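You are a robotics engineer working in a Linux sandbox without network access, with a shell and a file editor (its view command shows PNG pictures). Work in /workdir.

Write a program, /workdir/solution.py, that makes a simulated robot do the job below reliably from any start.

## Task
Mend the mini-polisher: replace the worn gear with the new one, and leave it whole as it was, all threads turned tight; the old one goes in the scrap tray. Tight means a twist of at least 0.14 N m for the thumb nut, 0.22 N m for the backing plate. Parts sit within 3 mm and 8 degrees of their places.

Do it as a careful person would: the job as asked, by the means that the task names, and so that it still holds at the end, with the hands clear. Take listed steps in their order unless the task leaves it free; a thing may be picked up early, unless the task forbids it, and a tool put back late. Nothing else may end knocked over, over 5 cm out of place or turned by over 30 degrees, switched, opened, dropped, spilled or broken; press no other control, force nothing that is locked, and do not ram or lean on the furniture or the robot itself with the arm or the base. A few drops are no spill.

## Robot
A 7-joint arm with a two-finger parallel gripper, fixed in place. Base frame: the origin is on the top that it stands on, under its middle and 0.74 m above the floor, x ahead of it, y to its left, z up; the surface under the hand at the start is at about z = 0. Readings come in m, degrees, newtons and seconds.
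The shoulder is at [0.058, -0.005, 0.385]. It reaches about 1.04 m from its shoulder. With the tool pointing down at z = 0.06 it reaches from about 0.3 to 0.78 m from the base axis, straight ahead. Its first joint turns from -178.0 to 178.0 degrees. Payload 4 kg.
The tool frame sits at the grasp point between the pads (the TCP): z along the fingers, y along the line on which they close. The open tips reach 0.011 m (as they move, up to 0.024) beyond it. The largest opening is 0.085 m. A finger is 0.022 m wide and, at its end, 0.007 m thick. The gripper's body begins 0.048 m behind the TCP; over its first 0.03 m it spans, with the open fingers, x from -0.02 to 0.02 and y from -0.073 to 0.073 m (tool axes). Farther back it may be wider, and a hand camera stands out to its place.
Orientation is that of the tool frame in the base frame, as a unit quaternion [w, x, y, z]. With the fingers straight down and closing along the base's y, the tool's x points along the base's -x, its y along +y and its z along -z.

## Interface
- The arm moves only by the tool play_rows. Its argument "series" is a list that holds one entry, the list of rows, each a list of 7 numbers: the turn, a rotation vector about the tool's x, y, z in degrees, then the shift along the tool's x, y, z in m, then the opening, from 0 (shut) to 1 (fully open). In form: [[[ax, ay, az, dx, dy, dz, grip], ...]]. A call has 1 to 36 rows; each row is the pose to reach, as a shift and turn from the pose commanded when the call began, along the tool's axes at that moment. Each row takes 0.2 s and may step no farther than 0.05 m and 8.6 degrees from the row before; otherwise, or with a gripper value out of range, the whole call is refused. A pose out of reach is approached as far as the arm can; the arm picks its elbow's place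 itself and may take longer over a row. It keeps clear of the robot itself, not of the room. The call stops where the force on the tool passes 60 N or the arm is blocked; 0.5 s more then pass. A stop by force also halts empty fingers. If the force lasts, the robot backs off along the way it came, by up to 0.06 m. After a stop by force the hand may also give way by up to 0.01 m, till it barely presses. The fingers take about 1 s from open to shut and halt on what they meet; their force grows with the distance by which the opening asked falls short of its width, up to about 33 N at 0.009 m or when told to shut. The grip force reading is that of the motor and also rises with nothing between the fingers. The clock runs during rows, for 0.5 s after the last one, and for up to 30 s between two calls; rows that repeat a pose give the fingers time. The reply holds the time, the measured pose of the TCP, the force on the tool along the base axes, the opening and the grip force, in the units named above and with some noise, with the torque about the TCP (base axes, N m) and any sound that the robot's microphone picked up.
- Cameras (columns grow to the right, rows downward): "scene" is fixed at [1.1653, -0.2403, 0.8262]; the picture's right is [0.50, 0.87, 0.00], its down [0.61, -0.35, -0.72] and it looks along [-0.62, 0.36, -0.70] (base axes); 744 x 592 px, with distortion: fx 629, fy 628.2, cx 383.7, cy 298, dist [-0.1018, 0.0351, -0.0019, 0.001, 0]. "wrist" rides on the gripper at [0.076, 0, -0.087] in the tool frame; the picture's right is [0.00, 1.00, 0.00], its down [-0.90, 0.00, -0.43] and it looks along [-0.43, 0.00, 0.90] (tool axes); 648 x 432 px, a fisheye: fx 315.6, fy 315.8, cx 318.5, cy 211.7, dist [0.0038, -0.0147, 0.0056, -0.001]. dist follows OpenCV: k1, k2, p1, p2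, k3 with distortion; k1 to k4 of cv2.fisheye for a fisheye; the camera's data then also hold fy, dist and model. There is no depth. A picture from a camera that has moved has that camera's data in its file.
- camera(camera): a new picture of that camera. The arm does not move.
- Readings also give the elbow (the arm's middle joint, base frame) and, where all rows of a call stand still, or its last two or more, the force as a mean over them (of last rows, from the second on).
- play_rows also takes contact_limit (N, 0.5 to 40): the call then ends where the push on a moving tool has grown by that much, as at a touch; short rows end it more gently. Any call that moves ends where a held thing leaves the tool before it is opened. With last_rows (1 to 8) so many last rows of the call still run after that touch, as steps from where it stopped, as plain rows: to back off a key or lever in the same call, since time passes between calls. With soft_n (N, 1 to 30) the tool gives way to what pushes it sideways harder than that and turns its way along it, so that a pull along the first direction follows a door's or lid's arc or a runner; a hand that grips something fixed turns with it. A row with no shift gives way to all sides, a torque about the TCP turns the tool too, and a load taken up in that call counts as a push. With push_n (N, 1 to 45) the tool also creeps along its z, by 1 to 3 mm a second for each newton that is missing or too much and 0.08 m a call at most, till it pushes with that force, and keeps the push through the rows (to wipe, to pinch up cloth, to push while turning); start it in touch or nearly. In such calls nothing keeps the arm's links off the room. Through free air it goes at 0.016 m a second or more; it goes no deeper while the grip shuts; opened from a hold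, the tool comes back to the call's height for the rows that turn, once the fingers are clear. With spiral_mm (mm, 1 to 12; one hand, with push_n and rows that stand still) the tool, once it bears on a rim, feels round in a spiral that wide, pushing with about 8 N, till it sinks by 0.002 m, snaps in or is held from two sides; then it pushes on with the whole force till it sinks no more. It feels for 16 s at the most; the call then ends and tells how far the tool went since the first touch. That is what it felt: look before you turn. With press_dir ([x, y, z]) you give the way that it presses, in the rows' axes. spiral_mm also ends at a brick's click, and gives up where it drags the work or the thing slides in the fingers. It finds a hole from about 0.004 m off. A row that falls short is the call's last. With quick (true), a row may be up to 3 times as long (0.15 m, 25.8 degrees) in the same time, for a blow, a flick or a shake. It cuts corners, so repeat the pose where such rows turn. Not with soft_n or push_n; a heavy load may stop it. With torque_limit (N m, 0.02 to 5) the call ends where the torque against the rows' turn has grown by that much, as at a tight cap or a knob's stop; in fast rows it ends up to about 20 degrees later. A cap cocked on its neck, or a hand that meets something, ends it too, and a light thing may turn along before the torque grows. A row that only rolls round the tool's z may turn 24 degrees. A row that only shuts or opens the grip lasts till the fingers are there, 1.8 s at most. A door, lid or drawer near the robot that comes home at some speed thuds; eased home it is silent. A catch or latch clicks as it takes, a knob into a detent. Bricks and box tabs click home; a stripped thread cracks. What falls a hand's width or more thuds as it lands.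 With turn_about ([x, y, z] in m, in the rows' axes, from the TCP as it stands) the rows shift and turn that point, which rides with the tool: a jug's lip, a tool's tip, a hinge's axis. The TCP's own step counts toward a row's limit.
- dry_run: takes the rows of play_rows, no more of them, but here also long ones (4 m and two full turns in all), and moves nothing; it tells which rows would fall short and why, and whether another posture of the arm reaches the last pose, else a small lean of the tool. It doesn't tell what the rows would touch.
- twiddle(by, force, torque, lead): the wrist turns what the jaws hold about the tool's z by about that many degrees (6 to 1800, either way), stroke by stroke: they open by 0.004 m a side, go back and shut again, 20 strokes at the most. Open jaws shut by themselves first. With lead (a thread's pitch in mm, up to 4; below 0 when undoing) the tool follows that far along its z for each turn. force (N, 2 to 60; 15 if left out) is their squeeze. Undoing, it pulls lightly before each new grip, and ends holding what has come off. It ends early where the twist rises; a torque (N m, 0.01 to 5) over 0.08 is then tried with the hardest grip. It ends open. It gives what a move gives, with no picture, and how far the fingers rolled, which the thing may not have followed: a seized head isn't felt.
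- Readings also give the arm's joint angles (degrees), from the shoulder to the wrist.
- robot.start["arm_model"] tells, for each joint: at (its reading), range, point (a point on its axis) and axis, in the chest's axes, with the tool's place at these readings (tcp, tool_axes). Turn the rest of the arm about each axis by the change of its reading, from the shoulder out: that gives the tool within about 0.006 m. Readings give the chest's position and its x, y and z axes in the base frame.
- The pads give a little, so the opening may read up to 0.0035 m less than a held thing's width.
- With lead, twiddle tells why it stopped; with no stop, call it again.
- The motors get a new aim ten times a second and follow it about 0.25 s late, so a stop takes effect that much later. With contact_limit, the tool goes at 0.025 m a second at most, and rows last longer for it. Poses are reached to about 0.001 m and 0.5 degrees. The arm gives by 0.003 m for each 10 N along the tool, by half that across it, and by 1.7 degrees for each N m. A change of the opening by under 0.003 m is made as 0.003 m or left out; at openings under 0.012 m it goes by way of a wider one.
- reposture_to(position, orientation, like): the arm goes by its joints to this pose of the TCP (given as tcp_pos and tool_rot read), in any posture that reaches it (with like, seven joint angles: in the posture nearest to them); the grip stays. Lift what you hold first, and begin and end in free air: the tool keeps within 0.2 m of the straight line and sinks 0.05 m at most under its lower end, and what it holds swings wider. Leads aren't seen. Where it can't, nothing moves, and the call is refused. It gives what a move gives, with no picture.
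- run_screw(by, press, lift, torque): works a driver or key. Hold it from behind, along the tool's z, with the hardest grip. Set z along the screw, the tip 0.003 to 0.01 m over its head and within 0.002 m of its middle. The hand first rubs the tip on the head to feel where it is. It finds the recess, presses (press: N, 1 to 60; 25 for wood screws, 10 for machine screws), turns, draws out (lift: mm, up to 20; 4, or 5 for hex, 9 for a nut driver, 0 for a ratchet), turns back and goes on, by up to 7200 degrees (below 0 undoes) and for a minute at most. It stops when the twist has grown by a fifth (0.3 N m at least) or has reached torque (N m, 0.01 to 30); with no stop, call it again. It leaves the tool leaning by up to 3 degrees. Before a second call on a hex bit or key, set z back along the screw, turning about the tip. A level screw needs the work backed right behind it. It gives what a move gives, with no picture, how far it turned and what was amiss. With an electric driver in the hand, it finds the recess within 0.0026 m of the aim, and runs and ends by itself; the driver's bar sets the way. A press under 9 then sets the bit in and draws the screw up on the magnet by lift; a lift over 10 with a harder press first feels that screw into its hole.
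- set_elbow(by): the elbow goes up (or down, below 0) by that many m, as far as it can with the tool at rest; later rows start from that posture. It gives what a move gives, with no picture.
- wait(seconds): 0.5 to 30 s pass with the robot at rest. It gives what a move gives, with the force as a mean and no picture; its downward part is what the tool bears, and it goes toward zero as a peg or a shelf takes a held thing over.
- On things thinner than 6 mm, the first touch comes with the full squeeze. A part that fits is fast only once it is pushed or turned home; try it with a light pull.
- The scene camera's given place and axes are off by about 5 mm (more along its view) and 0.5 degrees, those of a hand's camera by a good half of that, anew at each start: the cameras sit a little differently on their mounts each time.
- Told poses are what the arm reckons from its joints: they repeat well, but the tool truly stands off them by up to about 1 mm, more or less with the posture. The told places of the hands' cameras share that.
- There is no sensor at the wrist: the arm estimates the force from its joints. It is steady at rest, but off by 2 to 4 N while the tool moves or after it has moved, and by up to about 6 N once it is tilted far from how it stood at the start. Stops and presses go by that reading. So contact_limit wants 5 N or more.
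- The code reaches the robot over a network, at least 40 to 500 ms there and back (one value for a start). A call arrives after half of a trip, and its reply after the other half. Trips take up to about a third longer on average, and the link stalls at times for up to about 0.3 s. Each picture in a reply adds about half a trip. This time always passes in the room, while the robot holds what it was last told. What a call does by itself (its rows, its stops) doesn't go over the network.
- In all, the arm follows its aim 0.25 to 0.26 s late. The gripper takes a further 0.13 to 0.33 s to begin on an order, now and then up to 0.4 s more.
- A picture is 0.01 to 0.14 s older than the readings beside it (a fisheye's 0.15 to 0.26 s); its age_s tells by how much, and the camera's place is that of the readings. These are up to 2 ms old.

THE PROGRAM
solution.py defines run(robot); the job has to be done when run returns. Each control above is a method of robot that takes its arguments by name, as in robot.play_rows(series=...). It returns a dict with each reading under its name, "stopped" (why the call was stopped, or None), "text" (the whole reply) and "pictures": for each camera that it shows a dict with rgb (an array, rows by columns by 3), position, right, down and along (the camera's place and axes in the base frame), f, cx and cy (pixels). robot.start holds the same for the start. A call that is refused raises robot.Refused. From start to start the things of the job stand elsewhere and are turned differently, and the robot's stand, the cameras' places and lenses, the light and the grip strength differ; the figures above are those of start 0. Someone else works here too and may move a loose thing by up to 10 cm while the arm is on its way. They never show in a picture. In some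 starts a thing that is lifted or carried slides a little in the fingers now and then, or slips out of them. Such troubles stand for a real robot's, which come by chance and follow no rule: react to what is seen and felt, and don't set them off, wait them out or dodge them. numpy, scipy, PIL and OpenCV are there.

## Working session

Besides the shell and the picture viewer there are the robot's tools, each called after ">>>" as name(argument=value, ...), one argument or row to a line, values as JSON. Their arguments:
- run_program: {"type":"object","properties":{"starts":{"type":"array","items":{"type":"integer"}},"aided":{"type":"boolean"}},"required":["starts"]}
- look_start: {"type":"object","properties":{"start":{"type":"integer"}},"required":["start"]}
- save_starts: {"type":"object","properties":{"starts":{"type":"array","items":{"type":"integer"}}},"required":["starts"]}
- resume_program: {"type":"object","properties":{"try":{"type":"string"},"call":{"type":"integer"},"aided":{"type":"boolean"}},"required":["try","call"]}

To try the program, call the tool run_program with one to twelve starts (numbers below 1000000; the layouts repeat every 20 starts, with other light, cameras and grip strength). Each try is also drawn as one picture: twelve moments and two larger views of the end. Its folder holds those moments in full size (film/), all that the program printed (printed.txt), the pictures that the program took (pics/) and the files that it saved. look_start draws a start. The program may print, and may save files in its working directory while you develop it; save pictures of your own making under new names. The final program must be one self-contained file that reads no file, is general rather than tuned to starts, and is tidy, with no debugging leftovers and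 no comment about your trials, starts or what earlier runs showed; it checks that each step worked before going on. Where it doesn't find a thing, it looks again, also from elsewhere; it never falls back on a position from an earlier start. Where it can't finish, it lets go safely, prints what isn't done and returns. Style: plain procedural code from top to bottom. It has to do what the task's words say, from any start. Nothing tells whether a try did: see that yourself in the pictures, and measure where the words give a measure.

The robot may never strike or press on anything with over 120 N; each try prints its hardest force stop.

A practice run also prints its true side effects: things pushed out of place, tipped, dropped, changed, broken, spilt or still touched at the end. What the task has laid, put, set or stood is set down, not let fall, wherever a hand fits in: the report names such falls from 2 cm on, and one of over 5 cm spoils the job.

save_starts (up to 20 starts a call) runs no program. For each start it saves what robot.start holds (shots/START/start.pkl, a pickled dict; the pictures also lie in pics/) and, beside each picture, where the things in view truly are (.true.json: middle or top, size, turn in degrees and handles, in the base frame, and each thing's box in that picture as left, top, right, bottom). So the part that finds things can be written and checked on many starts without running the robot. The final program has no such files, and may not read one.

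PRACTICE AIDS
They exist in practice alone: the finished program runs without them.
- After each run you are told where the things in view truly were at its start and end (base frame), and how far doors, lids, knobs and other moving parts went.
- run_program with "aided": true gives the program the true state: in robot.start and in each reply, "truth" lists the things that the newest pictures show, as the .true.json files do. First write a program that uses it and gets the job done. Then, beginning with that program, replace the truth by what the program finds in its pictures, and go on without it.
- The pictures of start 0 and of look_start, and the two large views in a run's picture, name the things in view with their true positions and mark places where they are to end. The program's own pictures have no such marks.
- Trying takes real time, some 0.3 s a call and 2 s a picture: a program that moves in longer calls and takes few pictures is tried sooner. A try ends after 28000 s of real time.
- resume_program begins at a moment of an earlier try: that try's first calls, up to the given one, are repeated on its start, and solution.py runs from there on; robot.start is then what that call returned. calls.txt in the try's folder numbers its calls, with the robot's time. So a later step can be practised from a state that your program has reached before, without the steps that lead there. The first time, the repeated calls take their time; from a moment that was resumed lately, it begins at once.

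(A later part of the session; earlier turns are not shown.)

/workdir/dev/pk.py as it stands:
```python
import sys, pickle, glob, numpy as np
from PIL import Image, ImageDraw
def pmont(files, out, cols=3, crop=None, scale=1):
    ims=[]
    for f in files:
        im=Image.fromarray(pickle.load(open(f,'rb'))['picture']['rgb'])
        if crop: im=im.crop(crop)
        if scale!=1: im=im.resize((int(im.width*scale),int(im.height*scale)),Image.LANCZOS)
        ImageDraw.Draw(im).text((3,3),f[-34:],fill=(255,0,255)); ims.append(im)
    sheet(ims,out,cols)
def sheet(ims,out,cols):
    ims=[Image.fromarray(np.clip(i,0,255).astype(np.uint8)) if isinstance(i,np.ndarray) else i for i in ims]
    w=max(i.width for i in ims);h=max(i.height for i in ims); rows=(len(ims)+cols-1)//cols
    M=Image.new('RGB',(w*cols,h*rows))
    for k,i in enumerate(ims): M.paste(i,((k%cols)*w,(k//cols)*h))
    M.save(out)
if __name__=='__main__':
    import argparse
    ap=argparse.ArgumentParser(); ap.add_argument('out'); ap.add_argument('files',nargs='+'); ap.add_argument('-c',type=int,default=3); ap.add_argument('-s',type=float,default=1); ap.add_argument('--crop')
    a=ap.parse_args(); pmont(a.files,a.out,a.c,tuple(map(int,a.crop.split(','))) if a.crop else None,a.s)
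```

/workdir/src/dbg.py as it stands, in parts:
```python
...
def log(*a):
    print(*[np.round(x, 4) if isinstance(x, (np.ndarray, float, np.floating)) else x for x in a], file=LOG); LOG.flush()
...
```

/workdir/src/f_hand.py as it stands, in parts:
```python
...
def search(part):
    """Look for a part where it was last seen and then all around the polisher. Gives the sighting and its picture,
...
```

```bash
cd /workdir; ls runs | tail -30; ls runs/044_start203 | head -30; grep -n -E "stopped|force|DROP|PLUCK|=====|POSE|spot |fallen" runs/044_start203/log.txt | cut -c1-220 | tail -70
```

```text
038_start55
038_start56
038_start57
038_start60
038_start63
038_start65
039_start100
039_start101
039_start102
039_start103
039_start104
039_start105
039_start106
039_start107
039_start108
039_start109
039_start110
039_start111
040_start106
041_start106
042_start106
043_start106
044_start200
044_start201
044_start203
044_start205
044_start208
044_start210
044_start214
044_start217
0004_locate_polisher.pkl
0007_survey.pkl
0011_survey.pkl
0015_survey.pkl
0019_survey.pkl
0024_look_at.pkl
0027_look_at.pkl
0030_look_at.pkl
0032_survey.pkl
0037_look_at.pkl
0053_look_at.pkl
0077_drop.pkl
0087_look_at.pkl
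0092_look_at.pkl
0096_look_at.pkl
0099_look_at.pkl
0102_look_at.pkl
0105_look_at.pkl
0108_look_at.pkl
0112_look_at.pkl
0116_look_at.pkl
0140_look_at.pkl
0146_grip_upright.pkl
0160_look_at.pkl
0171_drop.pkl
0179_look_at.pkl
0185_grip_upright.pkl
0198_look_at.pkl
0217_drop.pkl
0225_look_at.pkl
1458:POSE grease seal [0.445  0.5152 0.0137] tilt 86 dir -90 lift 0.0 score 0.193
1468:spot grease seal [([0.2209, 0.535], 0.32, 0.24)]
1469:fallen? grease seal [0.3354 0.5278 0.0135] 90 0.3729
1470:fallen? grease seal [0.3298 0.527  0.0135] 90 0.3598
1471:fallen? grease seal [0.2114 0.4742 0.0135] 90 0.3399
1472:fallen? grease seal [0.417  0.4622 0.0135] 90 0.3249
1473:fallen? grease seal [0.4122 0.4046 0.0135] 90 0.3076
1474:fallen? grease seal [0.0938 0.2526 0.0135] 90 0.3046
1475:fallen? grease seal [0.1986 0.4566 0.0135] 90 0.2818
1476:fallen? grease seal [0.1706 0.4614 0.0135] 90 0.2512
1481:spot grease seal []
1495:POSE grease seal [0.325  0.5222 0.0211] tilt 87 dir -87 lift 0.0075 score 0.1691
1505:spot grease seal []
1519:POSE grease seal [0.2226 0.4694 0.0325] tilt 90 dir -82 lift 0.019 score 0.3094
1529:spot grease seal []
1530:fallen? grease seal [0.4584 0.2322 0.0135] 90 0.5231
1531:fallen? grease seal [0.4608 0.2322 0.0135] 90 0.4782
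1532:fallen? grease seal [0.4584 0.229  0.0135] 90 0.363
1533:fallen? grease seal [0.4608 0.229  0.0135] 90 0.3117
1534:fallen? grease seal [0.144  0.2754 0.0135] 90 0.2996
1535:fallen? grease seal [0.144  0.1026 0.0135] 90 0.292
1536:fallen? grease seal [0.4056 0.0594 0.0135] 90 0.2832
1541:spot grease seal []
1555:POSE grease seal [0.4616 0.2266 0.0244] tilt 90 dir -128 lift 0.011 score 0.1664
1565:spot grease seal []
1579:POSE grease seal [0.1552 0.2594 0.0161] tilt 76 dir -120 lift 0.002 score 0.0
1589:spot grease seal []
1590:fallen? grease seal [0.6823 0.1735 0.0135] 90 0.4122
1591:fallen? grease seal [0.6831 0.1727 0.0135] 90 0.3506
1592:fallen? grease seal [0.7391 0.2287 0.0135] 90 0.279
1593:fallen? grease seal [0.8215 0.4031 0.0135] 90 0.2775
1594:fallen? grease seal [0.8303 0.4095 0.0135] 90 0.2631
1599:spot grease seal []
1600:fallen? grease seal [0.4822 0.1636 0.0135] 90 0.4004
1601:fallen? grease seal [5.326e-01 4.000e-04 1.350e-02] 90 0.3227
1602:fallen? grease seal [ 5.302e-01 -4.000e-04  1.350e-02] 90 0.3163
1603:fallen? grease seal [0.2942 0.0764 0.0135] 90 0.302
1604:fallen? grease seal [0.6094 0.03   0.0135] 90 0.2997
1605:fallen? grease seal [0.583  0.0524 0.0135] 90 0.2984
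1606:fallen? grease seal [0.5582 0.19   0.0135] 90 0.2944
1607:fallen? grease seal [0.4942 0.0524 0.0135] 90 0.2852
1608:fallen? grease seal [0.6102 0.0284 0.0135] 90 0.2592
1613:spot grease seal []
1627:POSE grease seal [0.5326 0.002  0.0135] tilt 90 dir -88 lift 0.0 score 0.1998
1637:spot grease seal []
1651:POSE grease seal [0.311  0.0588 0.0139] tilt 98 dir -8 lift 0.0 score 0.1511
1661:spot grease seal []
1662:fallen? grease seal [0.491  0.053  0.0135] 90 0.3737
1663:fallen? grease seal [0.3982 0.005  0.0135] 90 0.3576
1664:fallen? grease seal [0.1158 0.105  0.0135] 90 0.3493
1665:fallen? grease seal [ 0.1078 -0.131   0.0135] 90 0.3465
1666:fallen? grease seal [0.1918 0.0738 0.0135] 90 0.2718
1667:fallen? grease seal [ 0.4686 -0.0158  0.0135] 90 0.2627
1668:fallen? grease seal [0.4022 0.0522 0.0135] 90 0.2531
1673:spot grease seal []
1687:POSE grease seal [0.4902 0.0538 0.0184] tilt 90 dir 0 lift 0.005 score 0.1783
1697:spot grease seal []
1711:POSE grease seal [0.4046 0.0034 0.0135] tilt 90 dir -92 lift 0.0 score 0.1701
1721:spot grease seal []
1722:fallen? grease seal [0.6737 0.2016 0.0135] 90 0.4569
1723:fallen? grease seal [0.8657 0.0648 0.0135] 90 0.3408
1724:fallen? grease seal [0.7377 0.1504 0.0135] 90 0.3038
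1729:spot grease seal []
1743:POSE grease seal [0.8505 0.0552 0.0161] tilt 75 dir 1 lift 0.002 score 0.2661
1753:spot grease seal []
1767:POSE grease seal [0.7305 0.1456 0.0136] tilt 88 dir -92 lift 0.0 score 0.2404
1777:spot grease seal []
1778:fallen? grease seal [0.7374 0.1534 0.0135] 90 0.4243
1779:fallen? grease seal [0.4934 0.0766 0.0135] 90 0.278
1780:fallen? grease seal [0.8166 0.0526 0.0135] 90 0.263
```

View /workdir/start0/pics/000_scene.png

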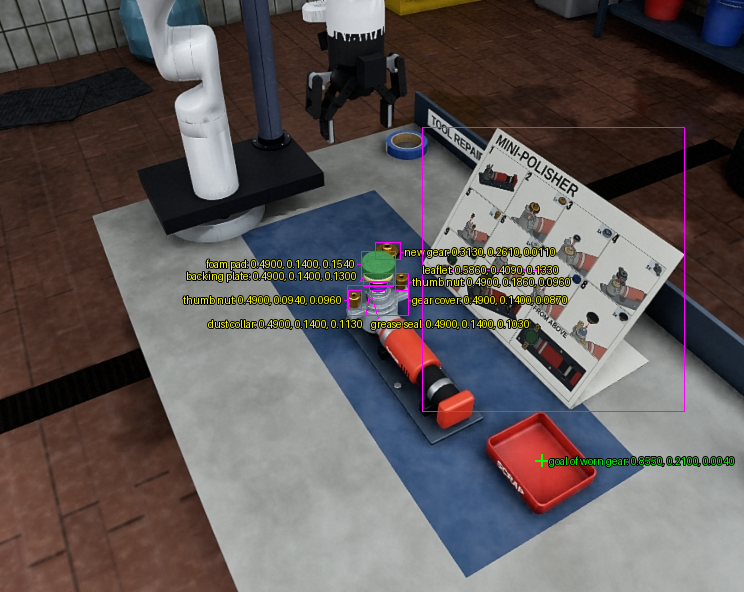

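```bash
cd /workdir; grep -n -E "DROP|=====" runs/044_start203/log.txt | cut -c1-200; grep -n -E "the force|passed|blocked" runs/044_start203/log.txt | cut -c1-260 | head; cat runs/044_start203/printed.txt | tail -3; grep -n "spot grease seal \[(" runs/044_start203/log.txt | cut -c1-200 | head -30
```

```text
1:===== find the polisher, the new gear and the scrap tray
50:===== take off the foam pad
67:===== take off the backing plate
92:DROP off backing plate off 10 -> [([-51, -67, 18], 163)]
187:===== take off the dust collar
199:DROP off dust collar off 4 -> [([-63, -84, 6], 0)]
234:===== take off the grease seal
254:DROP off grease seal off 3 -> [([-2676, -282, -736], 179)]
60:#46 move<descend<set_down t 69.1 p [0.4899, 0.01, 0.0274] a 0.1 F [2.2, -1.3, 3.0] Tz 0.25 w 0.0436 gf 2.8 J [-4, -8, -19] stopped in row 12: the force on the tool changed by as much as was asked; the commanded pose now lies on the r
180:#153 move<descend<set_down t 265.8 p [0.5758, 0.0129, 0.0342] a 114.1 F [1.3, 1.1, 1.7] Tz 0.28 w 0.0492 gf 36.8 J [-24, -46, 67] stopped in row 12: the force on the tool changed by as much as was asked; the commanded pose now lies on the r
228:#192 move<descend<set_down t 324.9 p [0.4037, 0.0186, 0.0261] a -119.8 F [1.0, 1.6, 2.2] Tz 0.07 w 0.0316 gf 37.7 J [33, 51, -26] stopped in row 12: the force on the tool changed by as much as was asked; the commanded pose now lies on the r
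549:#468 move<descend<swing_down t 697.9 p [0.6912, 0.413, 0.0448] a -0.1 F [1.2, 0.3, -0.5] Tz 0.11 w 0.0408 gf 0.2 J [44, 24, -31] stopped in row 16: the force on the tool changed by as much as was asked; the commanded pose now lies on the r
786:#681 move<descend<swing_down t 969.5 p [0.2839, 0.4069, 0.0777] a 20.2 F [0.8, 1.2, 1.0] Tz 0.18 w 0.04 gf 0.0 J [57, 2, -25] stopped in row 7: the force on the tool changed by as much as was asked; the commanded pose now lies on the ro
788:#683 move<descend<swing_down t 973.8 p [0.284, 0.4066, 0.0416] a 20.2 F [0.9, 0.7, 0.8] Tz 0.11 w 0.04 gf 0.0 J [56, 2, -24] stopped in row 11: the force on the tool changed by as much as was asked; the commanded pose now lies on the r
1232:#1074 move<grip_upright<pick_up t 1492.5 p [0.5709, 0.5447, 0.1818] a 0.4 F [1.7, -2.1, 4.0] Tz 0.04 w 0.0413 gf 0.1 J [44, -18, -56] stopped in row 3: the force on the tool passed its limit at 91 N (the readings are from after the stop); the c
1277:#1104 move<travel<grip_upright t 1528.3 p [0.4194, 0.6308, 0.2069] a -0.1 F [1.6, -1.1, 5.7] Tz 0.21 w 0.0404 gf 0.6 J [60, -14, -70] stopped in row 6: the arm was blocked; the commanded pose is now the measured one
1288:#1109 move<grip_upright<pick_up t 1541.1 p [0.4007, 0.6324, 0.2007] a 0.5 F [-1.9, 0.5, 1.5] Tz -0.02 w 0.0436 gf 0.0 J [68, 13, -61] stopped in row 2: the force on the tool passed its limit at 85 N (the readings are from after the stop); the c
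1335:#1137 move<travel<look_at t 1576.6 p [0.2903, 0.4633, 0.2465] a 0.1 F [-1.5, 1.2, 4.2] Tz 0.08 w 0.0408 gf 0.0 J [54, -17, -74] stopped in row 5: the force on the tool passed its limit at 73 N (the readings are from after the stop); the c
Stopped: the grease seal is nowhere to be seen. Not done: take off the grease seal; take off the right thumb nut; take off the left thumb nut; take off the gear cover; take off the ball bearing; take off the worn gear; fit the new gear; fit the ball bearing; fit the gear cover; fit the left thumb nut; fit the right thumb nut; fit the grease seal; fit the dust collar; fit the backing plate; fit the foam pad
265:spot grease seal [([0.4624, 0.1895], 0.37, 0.27)]
271:spot grease seal [([0.6265, 0.1508], 0.37, 0.24)]
318:spot grease seal [([0.6183, 0.462], 0.35, 0.36), ([0.4729, 0.1443], 0.31, 0.17)]
464:spot grease seal [([0.3262, 0.5048], 0.4, 0.34), ([0.391, 0.447], 0.36, 0.28)]
567:spot grease seal [([0.5987, 0.5138], 0.33, 0.47)]
658:spot grease seal [([0.6024, 0.5211], 0.42, 0.46), ([0.5535, 0.5134], 0.32, 0.42)]
674:spot grease seal [([0.6064, 0.4987], 0.33, 0.27)]
749:spot grease seal [([0.3793, 0.4743], 0.39, 0.29), ([0.309, 0.5285], 0.36, 0.28), ([0.2727, 0.461], 0.35, 0.38)]
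801:spot grease seal [([0.2617, 0.5058], 0.34, 0.33)]
807:spot grease seal [([0.3846, 0.5102], 0.35, 0.31), ([0.2778, 0.5087], 0.35, 0.34), ([0.3323, 0.5283], 0.34, 0.28)]
854:spot grease seal [([0.2642, 0.5135], 0.34, 0.33), ([0.3715, 0.5145], 0.33, 0.29)]
898:spot grease seal [([0.5693, 0.5375], 0.45, 0.52), ([0.5203, 0.5376], 0.33, 0.57), ([0.4769, 0.1399], 0.3, 0.26)]
912:spot grease seal [([0.5761, 0.5066], 0.31, 0.29)]
1227:spot grease seal [([0.5625, 0.5379], 0.46, 0.48), ([0.5133, 0.5381], 0.35, 0.39)]
1262:spot grease seal [([0.5869, 0.5], 0.38, 0.38), ([0.5633, 0.5015], 0.33, 0.31), ([0.5397, 0.6008], 0.31, 0.32)]
1271:spot grease seal [([0.4072, 0.6263], 0.6, 0.43), ([0.5835, 0.5193], 0.38, 0.39), ([0.5987, 0.6175], 0.34, 0.4)]
1316:spot grease seal [([0.4163, 0.5623], 0.36, 0.27)]
1325:spot grease seal [([0.316, 0.4354], 0.32, 0.31)]
1405:spot grease seal [([0.4701, 0.5348], 0.33, 0.32), ([0.4725, 0.1441], 0.32, 0.22)]
1444:spot grease seal [([0.4478, 0.5556], 0.33, 0.42)]
1468:spot grease seal [([0.2209, 0.535], 0.32, 0.24)]
```

```bash
cd /workdir; grep -n -A22 "===== take off the foam pad" runs/044_start208/log.txt | cut -c1-330; echo; for r in runs/03[4-8]_* runs/044_*; do [ -f $r/log.txt ] && grep -A6 "===== take off the foam pad" $r/log.txt | grep "jaws<grip" | head -1 | sed -E "s/.* w ([0-9.]+) gf ([0-9.]+) J \[[^]]*\]/$(basename $r) w \1 gf \2/" | cut -c1-120; done
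```

```text
54:===== take off the foam pad
55-#38 roll<travel<grip_on_post t 64.0 p [0.5797, 0.0501, 0.2802] a 0.1 F [-1.4, -1.3, -0.1] Tz 0.1 w 0.0851 gf 0.0 J [1, -8, -10] 
56-#39 move<travel<grip_on_post t 67.3 p [0.3408, 0.2903, 0.2026] a 0.0 F [-1.6, -2.1, -0.8] Tz 0.08 w 0.0703 gf 0.0 J [40, -9, -52] 
57-#40 move<grip_on_post<take_off t 68.5 p [0.3406, 0.2901, 0.1928] a 0.0 F [0.0, -1.8, 1.0] Tz 0.06 w 0.0703 gf 0.1 J [40, -8, -53] 
58-#41 move<descend<grip_on_post t 70.6 p [0.3412, 0.2897, 0.1687] a 0.0 F [0.0, -3.0, -0.9] Tz 0.18 w 0.0703 gf 0.0 J [40, -8, -53] 
59-#42 jaws<grip<grip_on_post t 72.8 p [0.3413, 0.2897, 0.1685] a -0.1 F [-0.5, -2.03, 1.47] Tz 0.2 w 0.0426 gf 0.1 J [40, -8, -53] 
60-#43 jaws<pluck<take_off t 74.9 p [0.3413, 0.29, 0.1687] a -0.0 F [-0.69, -0.76, 0.52] Tz 0.16 w 0.0532 gf 1.0 J [41, -7, -53] 
61-#44 move<travel<pluck t 76.7 p [0.3411, 0.2898, 0.2048] a -0.0 F [-0.6, -3.6, -0.1] Tz 0.09 w 0.0532 gf 0.5 J [40, -8, -52] 
62-#45 roll<travel<pluck t 78.8 p [0.3411, 0.2906, 0.2037] a -90.3 F [-2.4, -2.1, -0.1] Tz 0.04 w 0.0532 gf 0.9 J [85, 60, -93] 
63-#46 move<travel<pluck t 81.1 p [0.3399, 0.2899, 0.2048] a -90.3 F [-2.0, -2.2, -1.3] Tz 0.06 w 0.0851 gf 0.1 J [85, 60, -93] 
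64-#47 move<descend<pluck t 84.0 p [0.34, 0.29, 0.1658] a -90.3 F [-0.1, -0.7, -0.2] Tz 0.09 w 0.0851 gf 0.1 J [82, 55, -89] 
65-PLUCK foam pad 0.1425
66-#48 jaws<grip<pluck t 85.9 p [0.3413, 0.2898, 0.1684] a -90.4 F [-0.43, -2.34, 2.5] Tz 0.03 w 0.0422 gf 4.0 J [82, 55, -90] 
67-#49 move<pluck<take_off t 89.1 p [0.3402, 0.2902, 0.2267] a -90.3 F [0.7, -1.0, -0.7] Tz 0.09 w 0.0422 gf 2.6 J [86, 61, -96] 
68-park foam pad [0.3716 0.1115] 0.03
69-#50 move<travel<set_down t 91.0 p [0.3711, 0.1108, 0.2007] a -90.4 F [-0.4, -1.0, -0.4] Tz 0.0 w 0.0422 gf 2.6 J [61, 59, -65] 
70-#51 move<set_down<park t 92.6 p [0.3708, 0.1109, 0.0735] a -90.4 F [-0.5, 1.0, 0.9] Tz 0.21 w 0.0422 gf 3.3 J [44, 34, -39] 
71-#52 move<descend<set_down t 97.2 p [0.3713, 0.111, 0.0261] a -90.4 F [-1.2, -1.7, 0.4] Tz 0.32 w 0.0422 gf 2.7 J [40, 28, -23] stopped in row 19: the force on the tool changed by as much as was asked; the commanded pose now lies on the r
72-#53 jaws<let_go<set_down t 99.0 p [0.3713, 0.111, 0.0261] a -90.4 F [-1.21, -1.72, 0.43] Tz 0.32 w 0.0768 gf 0.2 J [40, 28, -23] 
73-#54 move<set_down<park t 100.0 p [0.3711, 0.1112, 0.067] a -90.4 F [0.4, -1.5, -1.4] Tz 0.13 w 0.0768 gf 0.0 J [48, 40, -34] 
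74-#55 move<travel<look_at t 102.1 p [0.3708, 0.1109, 0.2798] a -90.0 F [-1.4, -3.2, -1.1] Tz 0.12 w 0.0768 gf 0.0 J [75, 75, -74] 
75-#56 move<travel<look_at t 104.2 p [0.58, 0.0493, 0.2801] a -89.8 F [-1.0, -1.2, -2.1] Tz 0.07 w 0.0768 gf 0.0 J [37, 60, -64] 
76-#58 PIC 0058_look_at wrist

037_start40 w 0.0433 gf 3.4 
037_start41 w 0.0436 gf 3.4 
037_start42 w 0.0432 gf 3.0 
037_start43 w 0.0437 gf 3.7 
037_start45 w 0.041 gf 4.5 stopped in row 1: the held thing left the tool; the commanded pose is now the measured one
037_start46 w 0.0525 gf 5.2 stopped in row 1: the held thing left the tool; the commanded pose is now the measured one
037_start48 w 0.0437 gf 3.4 
037_start49 w 0.0431 gf 3.2 
037_start51 w 0.0436 gf 3.5 
037_start54 w 0.0435 gf 4.3 
037_start58 w 0.0437 gf 3.8 
037_start59 w 0.0431 gf 3.0 
038_start40 w 0.0429 gf 5.3 
038_start44 w 0.0497 gf 16.4 stopped in row 1: the held thing left the tool; the commanded pose is now the measured one
038_start47 w 0.0435 gf 3.8 
038_start50 w 0.0431 gf 3.0 
038_start52 w 0.0436 gf 4.1 
038_start53 w 0.0435 gf 4.8 
038_start55 w 0.0436 gf 4.4 
038_start56 w 0.0437 gf 3.3 
038_start57 w 0.0521 gf 0.3 
038_start60 w 0.0435 gf 3.6 
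038_start63 w 0.0432 gf 3.0 
038_start65 w 0.0437 gf 3.8 
044_start200 w 0.0435 gf 3.3 
044_start201 w 0.0435 gf 3.4 
044_start203 w 0.0436 gf 3.3 
044_start205 w 0.0437 gf 3.3 
044_start208 w 0.0426 gf 0.1 
044_start210 w 0.0437 gf 4.2 
044_start214 w 0.0388 gf 19.7 
044_start217 w 0.0455 gf 6.1 
```

```bash
cd /workdir; grep -A14 "===== take off the foam pad" runs/038_start57/log.txt | cut -c1-250; grep -A14 "===== take off the foam pad" runs/044_start214/log.txt | cut -c1-250;  python3 - <<'E'
import glob,re
import numpy as np
vals=[]
for f in sorted(glob.glob('/workdir/runs/0[34]*/log.txt')):
    part=None
    for l in open(f):
        if l.startswith('====='): part=l
        m=re.search(r'^#\d+ (\S+) .* w ([0-9.]+) gf ([0-9.]+)',l)
        if m and part and 'foam' in part:
            w,g=float(m[2]),float(m[3])
            if 0.035<w<0.054:
                vals.append(g)
                if g<1.5: print(f[14:26],part[6:14],m[1],w,g)
print(len(vals),np.percentile(vals,[1,5,50,95]))
E
```

```text
===== take off the foam pad
#38 roll<travel<take_off t 53.2 p [0.3044, -0.4458, 0.2799] a -44.8 F [-0.7, 0.8, 0.5] Tz -0.11 w 0.0851 gf 0.1 J [-68, -10, 11] 
#39 move<travel<take_off t 56.0 p [0.4109, -0.213, 0.2029] a -45.0 F [-0.6, 0.7, -0.5] Tz -0.16 w 0.0703 gf 0.1 J [-38, -9, -20] 
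#40 move<take_off<remove t 56.9 p [0.4098, -0.2126, 0.1927] a -44.9 F [-0.5, 0.3, 0.6] Tz 0.06 w 0.0703 gf 0.1 J [-38, -9, -21] 
#41 move<descend<take_off t 58.8 p [0.4101, -0.2126, 0.1686] a -44.9 F [-0.3, -0.5, 1.5] Tz -0.15 w 0.0703 gf 0.0 J [-37, -8, -21] 
#42 jaws<grip<take_off t 61.2 p [0.41, -0.2126, 0.1682] a -45.0 F [-0.77, 0.01, 3.43] Tz -0.26 w 0.0521 gf 0.3 J [-38, -10, -22] 
SLIPPED foam pad
#43 jaws<remove t 62.2 p [0.4101, -0.2125, 0.1684] a -45.0 F [-0.18, -0.05, 0.27] Tz -0.25 w 0.0661 gf 0.0 J [-38, -10, -22] 
#44 move<travel<feel_on_post t 63.3 p [0.4105, -0.213, 0.203] a -44.9 F [-0.4, -1.1, -0.8] Tz -0.22 w 0.0661 gf 0.1 J [-39, -11, -21] 
#45 move<travel<feel_on_post t 65.0 p [0.4102, -0.2126, 0.2026] a -45.0 F [-0.6, -1.3, -0.4] Tz -0.18 w 0.0143 gf 0.0 J [-39, -11, -21] 
#46 move<feel_on_post<remove t 66.3 p [0.41, -0.212, 0.1939] a -45.0 F [-0.92, -0.91, 1.63] Tz -0.17 w 0.0143 gf 0.1 J [-39, -10, -22] 
#47 move<descend<feel_on_post t 67.8 p [0.4102, -0.2127, 0.1887] a -45.0 F [-1.8, 0.4, 2.8] Tz -0.12 w 0.0143 gf 0.1 J [-39, -10, -22] stopped in row 3: the force on the tool changed by as much as was asked; the commanded pose now lies on the ro
feel foam pad -0.1597
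#48 move<travel<take_off t 68.6 p [0.4107, -0.2127, 0.203] a -45.0 F [-1.3, 0.9, -1.5] Tz -0.32 w 0.0143 gf 0.2 J [-39, -10, -21] 
#49 move<travel<take_off t 70.6 p [0.4107, -0.2126, 0.2026] a -45.0 F [-1.3, 0.6, -1.6] Tz -0.36 w 0.07 gf 0.1 J [-39, -10, -21] 
===== take off the foam pad
#38 roll<travel<grip_on_post t 66.5 p [0.4304, -0.3604, 0.2807] a -45.2 F [1.1, -0.1, -0.8] Tz 0.08 w 0.0853 gf 0.1 J [-58, -24, -13] 
#39 move<travel<grip_on_post t 69.2 p [0.4443, -0.0353, 0.2022] a -45.2 F [1.5, -1.0, 0.5] Tz 0.08 w 0.0704 gf 0.0 J [-21, -22, -57] 
#40 move<grip_on_post<take_off t 70.4 p [0.445, -0.0358, 0.1926] a -45.2 F [0.8, -0.9, -0.2] Tz 0.19 w 0.0704 gf 0.0 J [-22, -23, -58] 
#41 move<descend<grip_on_post t 72.5 p [0.4451, -0.0356, 0.1689] a -45.1 F [0.4, -0.1, 1.2] Tz 0.25 w 0.0704 gf 0.1 J [-20, -21, -59] 
#42 jaws<grip<grip_on_post t 75.7 p [0.4453, -0.0357, 0.1697] a -45.1 F [-0.17, -0.49, 3.32] Tz 0.08 w 0.0388 gf 19.7 J [-20, -21, -59] 
#43 move<take_off<take_off t 77.5 p [0.4446, -0.0356, 0.1834] a -45.1 F [0.2, -0.7, 1.2] Tz -0.12 w 0.042 gf 6.5 J [-21, -22, -58] 
#44 move<drop<take_off t 78.6 p [0.4446, -0.0357, 0.1834] a -45.1 F [0.2, -0.7, 1.2] Tz -0.12 w 0.0416 gf 3.7 J [-21, -22, -58] 
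#45 move<drop<take_off t 79.7 p [0.4437, -0.036, 0.1833] a -45.1 F [0.4, -0.8, 1.4] Tz -0.06 w 0.0416 gf 3.9 J [-21, -22, -58] 
#46 jaws<let_go<drop t 81.5 p [0.4437, -0.036, 0.1834] a -45.1 F [0.43, -0.67, 1.46] Tz -0.06 w 0.0659 gf 0.0 J [-21, -22, -58] 
#48 PIC 0048_drop wrist
DROP off foam pad off 2 -> [([-1, -1, 153], 0)]
SLIPPED foam pad
#49 jaws<remove t 87.1 p [0.4437, -0.036, 0.1834] a -45.1 F [0.45, -0.62, 1.53] Tz -0.06 w 0.0659 gf 0.0 J [-21, -22, -58] 
#50 move<travel<feel_on_post t 88.2 p [0.4439, -0.036, 0.2029] a -45.1 F [-0.1, -0.6, 0.4] Tz 0.02 w 0.0659 gf 0.1 J [-22, -23, -57] 
037_start46/ take off move<travel<set_down 0.0407 0.0
037_start46/ take off jaws<grip<stand_up 0.0393 0.1
037_start46/ take off jaws<grip<stand_up 0.0424 0.2
037_start46/ take off move<<genexpr><swing_down 0.0416 1.1
037_start46/ take off jaws<grip<stand_up 0.0517 0.3
037_start46/ take off jaws<grip<stand_up 0.0397 0.0
037_start46/ take off jaws<grip<stand_up 0.0521 1.4
037_start58/ fit the  move<travel<bring_over 0.0415 0.2
038_start57/ take off jaws<grip<take_off 0.0521 0.3
038_start63/ take off move<travel<set_down 0.042 0.2
038_start65/ fit the  move<travel<bring_over 0.0416 0.1
040_start106 take off move<travel<set_down 0.0424 0.0
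044_start208 take off jaws<grip<grip_on_post 0.0426 0.1
044_start208 take off jaws<pluck<take_off 0.0532 1.0
044_start208 take off move<travel<pluck 0.0532 0.5
044_start208 take off roll<travel<pluck 0.0532 0.9
473 [0.1 1.9 3.  4.4]
```

```bash
cd /workdir; for r in runs/044_*; do echo "== $r"; grep -E "^DROP" $r/log.txt | cut -c1-150; cut -c1-90 $r/printed.txt | tail -1; done; echo; echo REAL SLIPS; for r in runs/03[1-8]_*; do [ -f $r/log.txt ] && grep -H "^SLIPPED" $r/log.txt | sed 's/runs\///; s/\/log.txt//' | tr '\n' ';'; done
```

```text
== runs/044_start200
DROP off foam pad off 3 -> [([-3, 2, 153], 0)]
DROP off backing plate off 3 -> [([0, 0, 135], 0)]
DROP off dust collar off 18 -> [([40, -193, 6], 180)]
DROP off grease seal off 0 -> []
DROP off right thumb nut off 5 -> []
Stopped: the right thumb nut cannot be picked up. Not done: take off the right thumb nut; 
== runs/044_start201
DROP off foam pad off 6 -> [([0, 5, 153], 0)]
DROP off dust collar off 28 -> []
Stopped: the dust collar cannot be picked up. Not done: take off the dust collar; take off
== runs/044_start203
DROP off backing plate off 10 -> [([-51, -67, 18], 163)]
DROP off dust collar off 4 -> [([-63, -84, 6], 0)]
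DROP off grease seal off 3 -> [([-2676, -282, -736], 179)]
Stopped: the grease seal is nowhere to be seen. Not done: take off the grease seal; take o
== runs/044_start205
DROP off backing plate off 32 -> [([-170, -893, -724], 49)]
Stopped: the backing plate is nowhere to be seen. Not done: take off the backing plate; ta
== runs/044_start208
DROP off dust collar off 4 -> [([73, -203, 6], 0)]
DROP off right thumb nut off 23 -> [([91, -190, 11], 90), ([0, 46, 96], 0)]
Stopped: the right thumb nut cannot be picked up. Not done: take off the right thumb nut; 
== runs/044_start210
DROP off foam pad off 5 -> [([-1, -5, 153], 0)]
DROP off dust collar off 3 -> [([-582, -1168, -724], 90)]
Stopped: the dust collar is nowhere to be seen. Not done: take off the dust collar; take o
== runs/044_start214
DROP off foam pad off 2 -> [([-1, -1, 153], 0)]
DROP off backing plate off 11 -> [([4, -23, 124], 48)]
Stopped: the backing plate is nowhere to be seen. Not done: take off the backing plate; ta
== runs/044_start217
DROP off backing plate off 3 -> [([160, 124, 15], 48)]
DROP off dust collar off 1 -> [([0, 0, 113], 0)]
DROP off grease seal off 0 -> [([1, -1, 132], 2)]
DROP off right thumb nut off 25 -> [([-10, -69, 13], 0), ([1, 46, 96], 0)]
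DROP off left thumb nut off 4 -> [([-62, 16, 10], 77)]
DROP off ball bearing off 7 -> [([-202, -65, 5], 0)]
DROP off worn gear off 35 -> [([-166, -75, 15], 141)]
Stopped: the worn gear is nowhere to be seen. Not done: take off the worn gear; fit the ne

REAL SLIPS
033_start14:SLIPPED foam pad;033_start14:SLIPPED foam pad;033_start14:SLIPPED backing plate;033_start14:SLIPPED backing plate;033_start14:SLIPPED while righting backing plate;033_start14:SLIPPED grease seal;033_start14:SLIPPED right thumb nut;033_start14:SLIPPED right thumb nut;033_start14:SLIPPED left thumb nut;033_start14:SLIPPED left thumb nut;033_start14:SLIPPED gear cover;033_start14:SLIPPED ball bearing;033_start14:SLIPPED worn gear;033_start14:SLIPPED worn gear;033_start6:SLIPPED foam pad;033_start6:SLIPPED foam pad;033_start6:SLIPPED backing plate;033_start6:SLIPPED grease seal;033_start6:SLIPPED while righting grease seal;033_start6:SLIPPED right thumb nut;033_start6:SLIPPED right thumb nut;033_start6:SLIPPED left thumb nut;033_start6:SLIPPED left thumb nut;033_start6:SLIPPED left thumb nut;033_start6:SLIPPED gear cover;033_start6:SLIPPED gear cover;033_start6:SLIPPED ball bearing;033_start6:SLIPPED worn gear;033_start6:SLIPPED worn gear;033_start9:SLIPPED foam pad;033_start9:SLIPPED foam pad;033_start9:SLIPPED backing plate;033_start9:SLIPPED backing plate;033_start9:SLIPPED grease seal;033_start9:SLIPPED right thumb nut;033_start9:SLIPPED right thumb nut;033_start9:SLIPPED left thumb nut;033_start9:SLIPPED left thumb nut;033_start9:SLIPPED gear cover;033_start9:SLIPPED ball bearing;033_start9:SLIPPED worn gear;033_start9:SLIPPED worn gear;035_start14:SLIPPED while righting gear cover;037_start46:SLIPPED foam pad;037_start46:SLIPPED while righting foam pad;037_start46:SLIPPED left thumb nut;037_start46:SLIPPED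 worn gear;037_start46:SLIPPED gear cover;037_start46:SLIPPED gear cover;037_start46:SLIPPED gear cover;037_start46:SLIPPED left thumb nut;037_start48:SLIPPED right thumb nut;037_start49:SLIPPED right thumb nut;037_start49:SLIPPED left thumb nut;037_start58:SLIPPED foam pad;038_start47:SLIPPED new gear;038_start47:SLIPPED backing plate;038_start53:SLIPPED left thumb nut;038_start53:SLIPPED gear cover;038_start56:SLIPPED dust collar;038_start56:SLIPPED left thumb nut;038_start56:SLIPPED left thumb nut;038_start56:SLIPPED while righting left thumb nut;038_start57:SLIPPED foam pad;038_start60:SLIPPED ball bearing;038_start63:SLIPPED foam pad;038_start63:SLIPPED gear cover;038_start65:SLIPPED foam pad;
```

```bash
cd /workdir; cat /tmp/b1.py; cat dev/ed.py dev/lib.py; for s in 200 208 214 217 203; do echo == $s; grep -B2 -A2 -E "^DROP" runs/044_start$s/log.txt | tail -5 | cut -c1-150; done; head -5 runs/044_start208/calls.txt; grep -n "=====" runs/044_start{200,208,214,217}/log.txt | cut -c1-90
```

```text
def run(robot):
    restore(robot)
    part = COVER
    job.places = {'new gear': np.array([0.138, -0.244]), 'grease seal': np.array([-0.026, -0.607]), 'dust collar': np.array([-0.028, -0.355]), 'foam pad': np.array([-0.041, -0.44]), 'right thumb nut': np.array([-0.092, -0.369]), 'left thumb nut': np.array([-0.109, -0.48]), 'backing plate': np.array([-0.038, -0.53])}
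    jaws(0.052)
    survey_parking()
    for attempt in range(3):
        try:
            foot = feel_on_post(part)
            look(); truth('cover')
            pluck(part, foot, 0)
            look(); truth('cover')
            break
        except Slipped:
            log('SLIPPED')
            look(); truth('cover')
            jaws(0.052)
def sub(f,a,b):
    f='/workdir/src/'+f
    s=open(f).read(); assert s.count(a)==1,(f,a,s.count(a)); open(f,'w').write(s.replace(a,b))
import sys, pickle, time, glob; sys.path.insert(0,'/workdir/dev')
exec(''.join(open(n).read() for n in sorted(glob.glob('/workdir/src/[a-z]_*.py'))))
np.set_printoptions(precision=4,suppress=True,linewidth=170)
def log(*a): print(*[np.round(x, 4) if isinstance(x, (np.ndarray, float, np.floating)) else x for x in a])
def truth(*a): pass
job.mount=np.zeros(6); job.places={}; job.hold=None
from pk import sheet
def L(f): return pickle.load(open(f,'rb'))
def use(f):
    d=L(f); job.mount=d['mount']; vars(job).update(d['job']); return d
def tilt_of(turn):
    return math.degrees(math.acos(np.clip(turn[2, 2], -1, 1)))


== 200
    | heard: thud
#314 PIC 0314_drop wrist
DROP off right thumb nut off 5 -> []
SLIPPED right thumb nut
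#315 jaws<remove t 485.0 p [0.4893, 0.0893, 0.1836] a 162.5 F [0.88, -0.31, 0.28] Tz -0.1 w 0.0324 gf 0.0 J [-24, -60, 105] 
== 208
#242 jaws<let_go<drop t 479.3 p [0.3567, 0.2269, 0.1836] a -168.7 F [-0.44, -2.31, 0.17] Tz 0.23 w 0.0323 gf 0.0 J [-2, -60, 104] 
#244 PIC 0244_drop wrist
DROP off right thumb nut off 23 -> [([91, -190, 11], 90), ([0, 46, 96], 0)]
SLIPPED right thumb nut
#245 jaws<remove t 484.5 p [0.3567, 0.2269, 0.1835] a -168.7 F [-0.43, -2.31, 0.29] Tz 0.23 w 0.0323 gf 0.1 J [-2, -60, 104] 
== 214
#91 jaws<let_go<drop t 185.0 p [0.439, -0.0444, 0.1785] a 144.6 F [1.58, -0.12, -0.45] Tz -0.01 w 0.0603 gf 0.0 J [-46, -61, 100] 
#93 PIC 0093_drop wrist
DROP off backing plate off 11 -> [([4, -23, 124], 48)]
SLIPPED backing plate
#94 jaws<remove t 190.7 p [0.439, -0.0444, 0.1785] a 144.6 F [1.7, -0.18, -0.33] Tz 0.0 w 0.0603 gf 0.1 J [-46, -61, 100] 
== 217
    | heard: thud
#583 PIC 0583_drop wrist
DROP off worn gear off 35 -> [([-166, -75, 15], 141)]
SLIPPED worn gear
#584 jaws<remove t 1055.1 p [0.3749, -0.2108, 0.1817] a -44.9 F [0.1, -3.02, -0.48] Tz 0.04 w 0.0319 gf 0.1 J [-66, -47, -51] 
== 203
    | heard: thud
#217 PIC 0217_drop wrist
DROP off grease seal off 3 -> [([-2676, -282, -736], 179)]
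SLIPPED grease seal
#218 jaws<remove t 365.8 p [0.4891, 0.1923, 0.1702] a -0.0 F [1.96, 0.15, 0.56] Tz 0.17 w 0.0369 gf 0.0 J [38, 22, -6] 
1 3.8 s play_rows
2 5.2 s play_rows
3 6.6 s wait
4 7.0 s camera
5 8.9 s play_rows
runs/044_start200/log.txt:1:===== find the polisher, the new gear and the scrap tray
runs/044_start200/log.txt:53:===== take off the foam pad
runs/044_start200/log.txt:88:===== take off the backing plate
runs/044_start200/log.txt:141:===== take off the dust collar
runs/044_start200/log.txt:267:===== take off the grease seal
runs/044_start200/log.txt:313:===== take off the right thumb nut
runs/044_start208/log.txt:1:===== find the polisher, the new gear and the scrap tray
runs/044_start208/log.txt:54:===== take off the foam pad
runs/044_start208/log.txt:77:===== take off the backing plate
runs/044_start208/log.txt:107:===== take off the dust collar
runs/044_start208/log.txt:217:===== take off the grease seal
runs/044_start208/log.txt:242:===== take off the right thumb nut
runs/044_start214/log.txt:1:===== find the polisher, the new gear and the scrap tray
runs/044_start214/log.txt:52:===== take off the foam pad
runs/044_start214/log.txt:87:===== take off the backing plate
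runs/044_start217/log.txt:1:===== find the polisher, the new gear and the scrap tray
runs/044_start217/log.txt:53:===== take off the foam pad
runs/044_start217/log.txt:72:===== take off the backing plate
runs/044_start217/log.txt:219:===== take off the dust collar
runs/044_start217/log.txt:253:===== take off the grease seal
runs/044_start217/log.txt:300:===== take off the right thumb nut
runs/044_start217/log.txt:381:===== take off the left thumb nut
runs/044_start217/log.txt:591:===== take off the gear cover
runs/044_start217/log.txt:606:===== take off the ball bearing
runs/044_start217/log.txt:670:===== take off the worn gear
```

```bash
cd /workdir; grep -v "^#.* \(move\|roll\|jaws\)<" runs/044_start200/log.txt | sed -n '/take off the right thumb/,$p' | cut -c1-200 | head -70; echo ......; grep -v "^#.* \(move\|roll\|jaws\)<" runs/044_start208/log.txt | sed -n '/take off the right thumb/,$p' | cut -c1-200 | head -50;
```

```text
===== take off the right thumb nut
    | heard: thud
#314 PIC 0314_drop wrist
DROP off right thumb nut off 5 -> []
SLIPPED right thumb nut
feel right thumb nut -5.0597
#323 PIC 0323_look_at wrist
spot right thumb nut [([0.4745, 0.2143], 0.32, 0.41)]
#328 PIC 0328_look_at wrist
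spot right thumb nut [([0.4918, 0.2275], 0.73, 0.44)]
rivals [0.6487]
dry [ 4.910000e-01  2.307000e-01  4.040000e-02  1.027807e+02 -8.000000e+00] would fall short: row 4, 5, 6, 7, 8 (row 4: joint 6, 7 at its end (1 is at the shoulder); short by 0.008 m and 52.0 degrees;
dry [ 4.91900e-01  2.30800e-01  4.04000e-02  8.77807e+01 -8.00000e+00] every row is in reach
plan right thumb nut 87.7807 -8 7.4333
#335 PIC 0335_grip_upright wrist
spot right thumb nut []
#339 PIC 0339_look_at wrist
spot right thumb nut [([0.4685, 0.1684], 0.43, 0.23)]
#344 PIC 0344_look_at wrist
spot right thumb nut [([0.3177, 0.2595], 0.82, 0.5), ([0.4906, 0.1878], 0.68, 0.38)]
rivals [0.6269]
dry [ 4.92100e-01  2.00500e-01  4.13000e-02 -9.64392e+01  3.20000e+01] every row is in reach
plan right thumb nut -96.4392 32 46.1595
#349 PIC 0349_grip_upright wrist
spot right thumb nut [([0.4895, 0.1886], 0.35, 0.11)]
#353 PIC 0353_look_at wrist
#356 PIC 0356_look_at wrist
#359 PIC 0359_look_at wrist
#362 PIC 0362_look_at wrist
POSE right thumb nut [0.4898 0.1846 0.0284] tilt 24 dir 170 lift 0.0135 score 0.0974
#366 PIC 0366_look_at wrist
#369 PIC 0369_look_at wrist
spot right thumb nut [([0.4692, 0.1864], 0.43, 0.04)]
#374 PIC 0374_look_at wrist
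spot right thumb nut [([0.3178, 0.2589], 0.78, 0.51), ([0.4911, 0.1995], 0.68, 0.33)]
rivals [0.6113]
dry [ 4.9230e-01  2.1220e-01  4.1300e-02 -9.5171e+01  3.2000e+01] every row is in reach
plan right thumb nut -95.171 32 18.3705
#379 PIC 0379_grip_upright wrist
spot right thumb nut []
#383 PIC 0383_look_at wrist
#386 PIC 0386_look_at wrist
#389 PIC 0389_look_at wrist
#392 PIC 0392_look_at wrist
POSE right thumb nut [0.4855 0.1819 0.0167] tilt 123 dir -160 lift 0.0005 score 0.0812
#396 PIC 0396_look_at wrist
#399 PIC 0399_look_at wrist
spot right thumb nut [([0.4691, 0.1807], 0.46, 0.12)]
rivals [0.6793]
#404 PIC 0404_look_at wrist
spot right thumb nut [([0.3174, 0.2589], 0.76, 0.39), ([0.4905, 0.196], 0.7, 0.35)]
rivals [0.5219]
dry [ 4.91700e-01  2.08700e-01  4.13000e-02 -9.55225e+01  3.20000e+01] every row is in reach
plan right thumb nut -95.5225 32 22.9043
#409 PIC 0409_grip_upright wrist
spot right thumb nut []
#413 PIC 0413_look_at wrist
#416 PIC 0416_look_at wrist
#419 PIC 0419_look_at wrist
#422 PIC 0422_look_at wrist
POSE right thumb nut [0.4841 0.1848 0.028 ] tilt 26 dir -90 lift 0.013 score 0.098
#426 PIC 0426_look_at wrist
#429 PIC 0429_look_at wrist
spot right thumb nut [([0.4686, 0.1822], 0.39, 0.03)]
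#434 PIC 0434_look_at wrist
spot right thumb nut [([0.3176, 0.2585], 0.78, 0.41), ([0.4909, 0.197], 0.72, 0.25)]
rivals [0.7079]
dry [ 4.92100e-01  2.09700e-01  4.13000e-02 -9.54293e+01  3.20000e+01] every row is in reach
plan right thumb nut -95.4293 32 21.5867
#439 PIC 0439_grip_upright wrist
......
===== take off the right thumb nut
#244 PIC 0244_drop wrist
DROP off right thumb nut off 23 -> [([91, -190, 11], 90), ([0, 46, 96], 0)]
SLIPPED right thumb nut
feel right thumb nut -5.5597
#253 PIC 0253_look_at wrist
   T thumb nut [0.431, 0.1, 0.011] yaw -150.0 tilt 90 [-0.005, 0.026]
   T thumb nut [0.34, 0.336, 0.096] yaw 0.0 tilt 0 [0.083, 0.109]
spot right thumb nut [([0.4236, 0.1175], 0.34, 0.38)]
#258 PIC 0258_look_at wrist
   T thumb nut [0.431, 0.1, 0.011] yaw -150.0 tilt 90 [-0.005, 0.026]
   T thumb nut [0.34, 0.336, 0.096] yaw 0.0 tilt 0 [0.083, 0.109]
spot right thumb nut [([0.3377, 0.3838], 0.63, 0.4), ([0.4289, 0.1095], 0.39, 0.34)]
rivals [0.675]
dry [3.377000e-01 3.838000e-01 3.910000e-02 1.141148e+02 0.000000e+00] would fall short: row 4, 5, 6, 7, 8 (row 4: joint 6, 7 at its end (1 is at the shoulder); short by 0.009 m and 61.0 degrees; anot
dry [ 3.38100e-01  3.87200e-01  4.04000e-02  8.41148e+01 -8.00000e+00] every row is in reach
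plan right thumb nut 84.1148 -8 7.0064
#265 PIC 0265_grip_upright wrist
   T thumb nut [0.431, 0.1, 0.011] yaw -150.0 tilt 90 [-0.005, 0.026]
   T thumb nut [0.34, 0.336, 0.096] yaw 0.0 tilt 0 [0.083, 0.109]
spot right thumb nut []
#269 PIC 0269_look_at wrist
   T thumb nut [0.431, 0.1, 0.011] yaw -150.0 tilt 90 [-0.005, 0.026]
   T thumb nut [0.34, 0.336, 0.096] yaw 0.0 tilt 0 [0.083, 0.109]
spot right thumb nut [([0.3156, 0.4462], 0.73, 0.4), ([0.3189, 0.3152], 0.43, 0.11)]
#274 PIC 0274_look_at wrist
   T thumb nut [0.431, 0.1, 0.011] yaw -150.0 tilt 90 [-0.005, 0.026]
   T thumb nut [0.34, 0.336, 0.096] yaw 0.0 tilt 0 [0.083, 0.109]
spot right thumb nut [([0.3146, 0.4468], 0.72, 0.43), ([0.3417, 0.3368], 0.63, 0.31)]
rivals [0.5152]
dry [ 3.4060e-01  3.4950e-01  4.1300e-02 -8.4913e+01  3.2000e+01] every row is in reach
plan right thumb nut -84.913 32 49.2713
#279 PIC 0279_grip_upright wrist
   T thumb nut [0.431, 0.1, 0.011] yaw -150.0 tilt 90 [-0.005, 0.026]
   T thumb nut [0.34, 0.336, 0.096] yaw 0.0 tilt 0 [0.083, 0.109]
spot right thumb nut [([0.3384, 0.3403], 0.43, 0.31)]
#283 PIC 0283_look_at wrist
#286 PIC 0286_look_at wrist
#289 PIC 0289_look_at wrist
#292 PIC 0292_look_at wrist
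   T thumb nut [0.431, 0.1, 0.011] yaw -150.0 tilt 90 [-0.005, 0.026]
   T thumb nut [0.34, 0.336, 0.096] yaw 0.0 tilt 0 [0.083, 0.109]
POSE right thumb nut [0.3377 0.3352 0.0196] tilt 59 dir 80 lift 0.0065 score 0.0857
#296 PIC 0296_look_at wrist
#299 PIC 0299_look_at wrist
   T thumb nut [0.431, 0.1, 0.011] yaw -150.0 tilt 90 [-0.005, 0.026]
   T thumb nut [0.34, 0.336, 0.096] yaw 0.0 tilt 0 [0.083, 0.109]
spot right thumb nut [([0.3153, 0.4449], 0.66, 0.39), ([0.3175, 0.3375], 0.48, 0.05)]
rivals [0.7882]
#304 PIC 0304_look_at wrist
```

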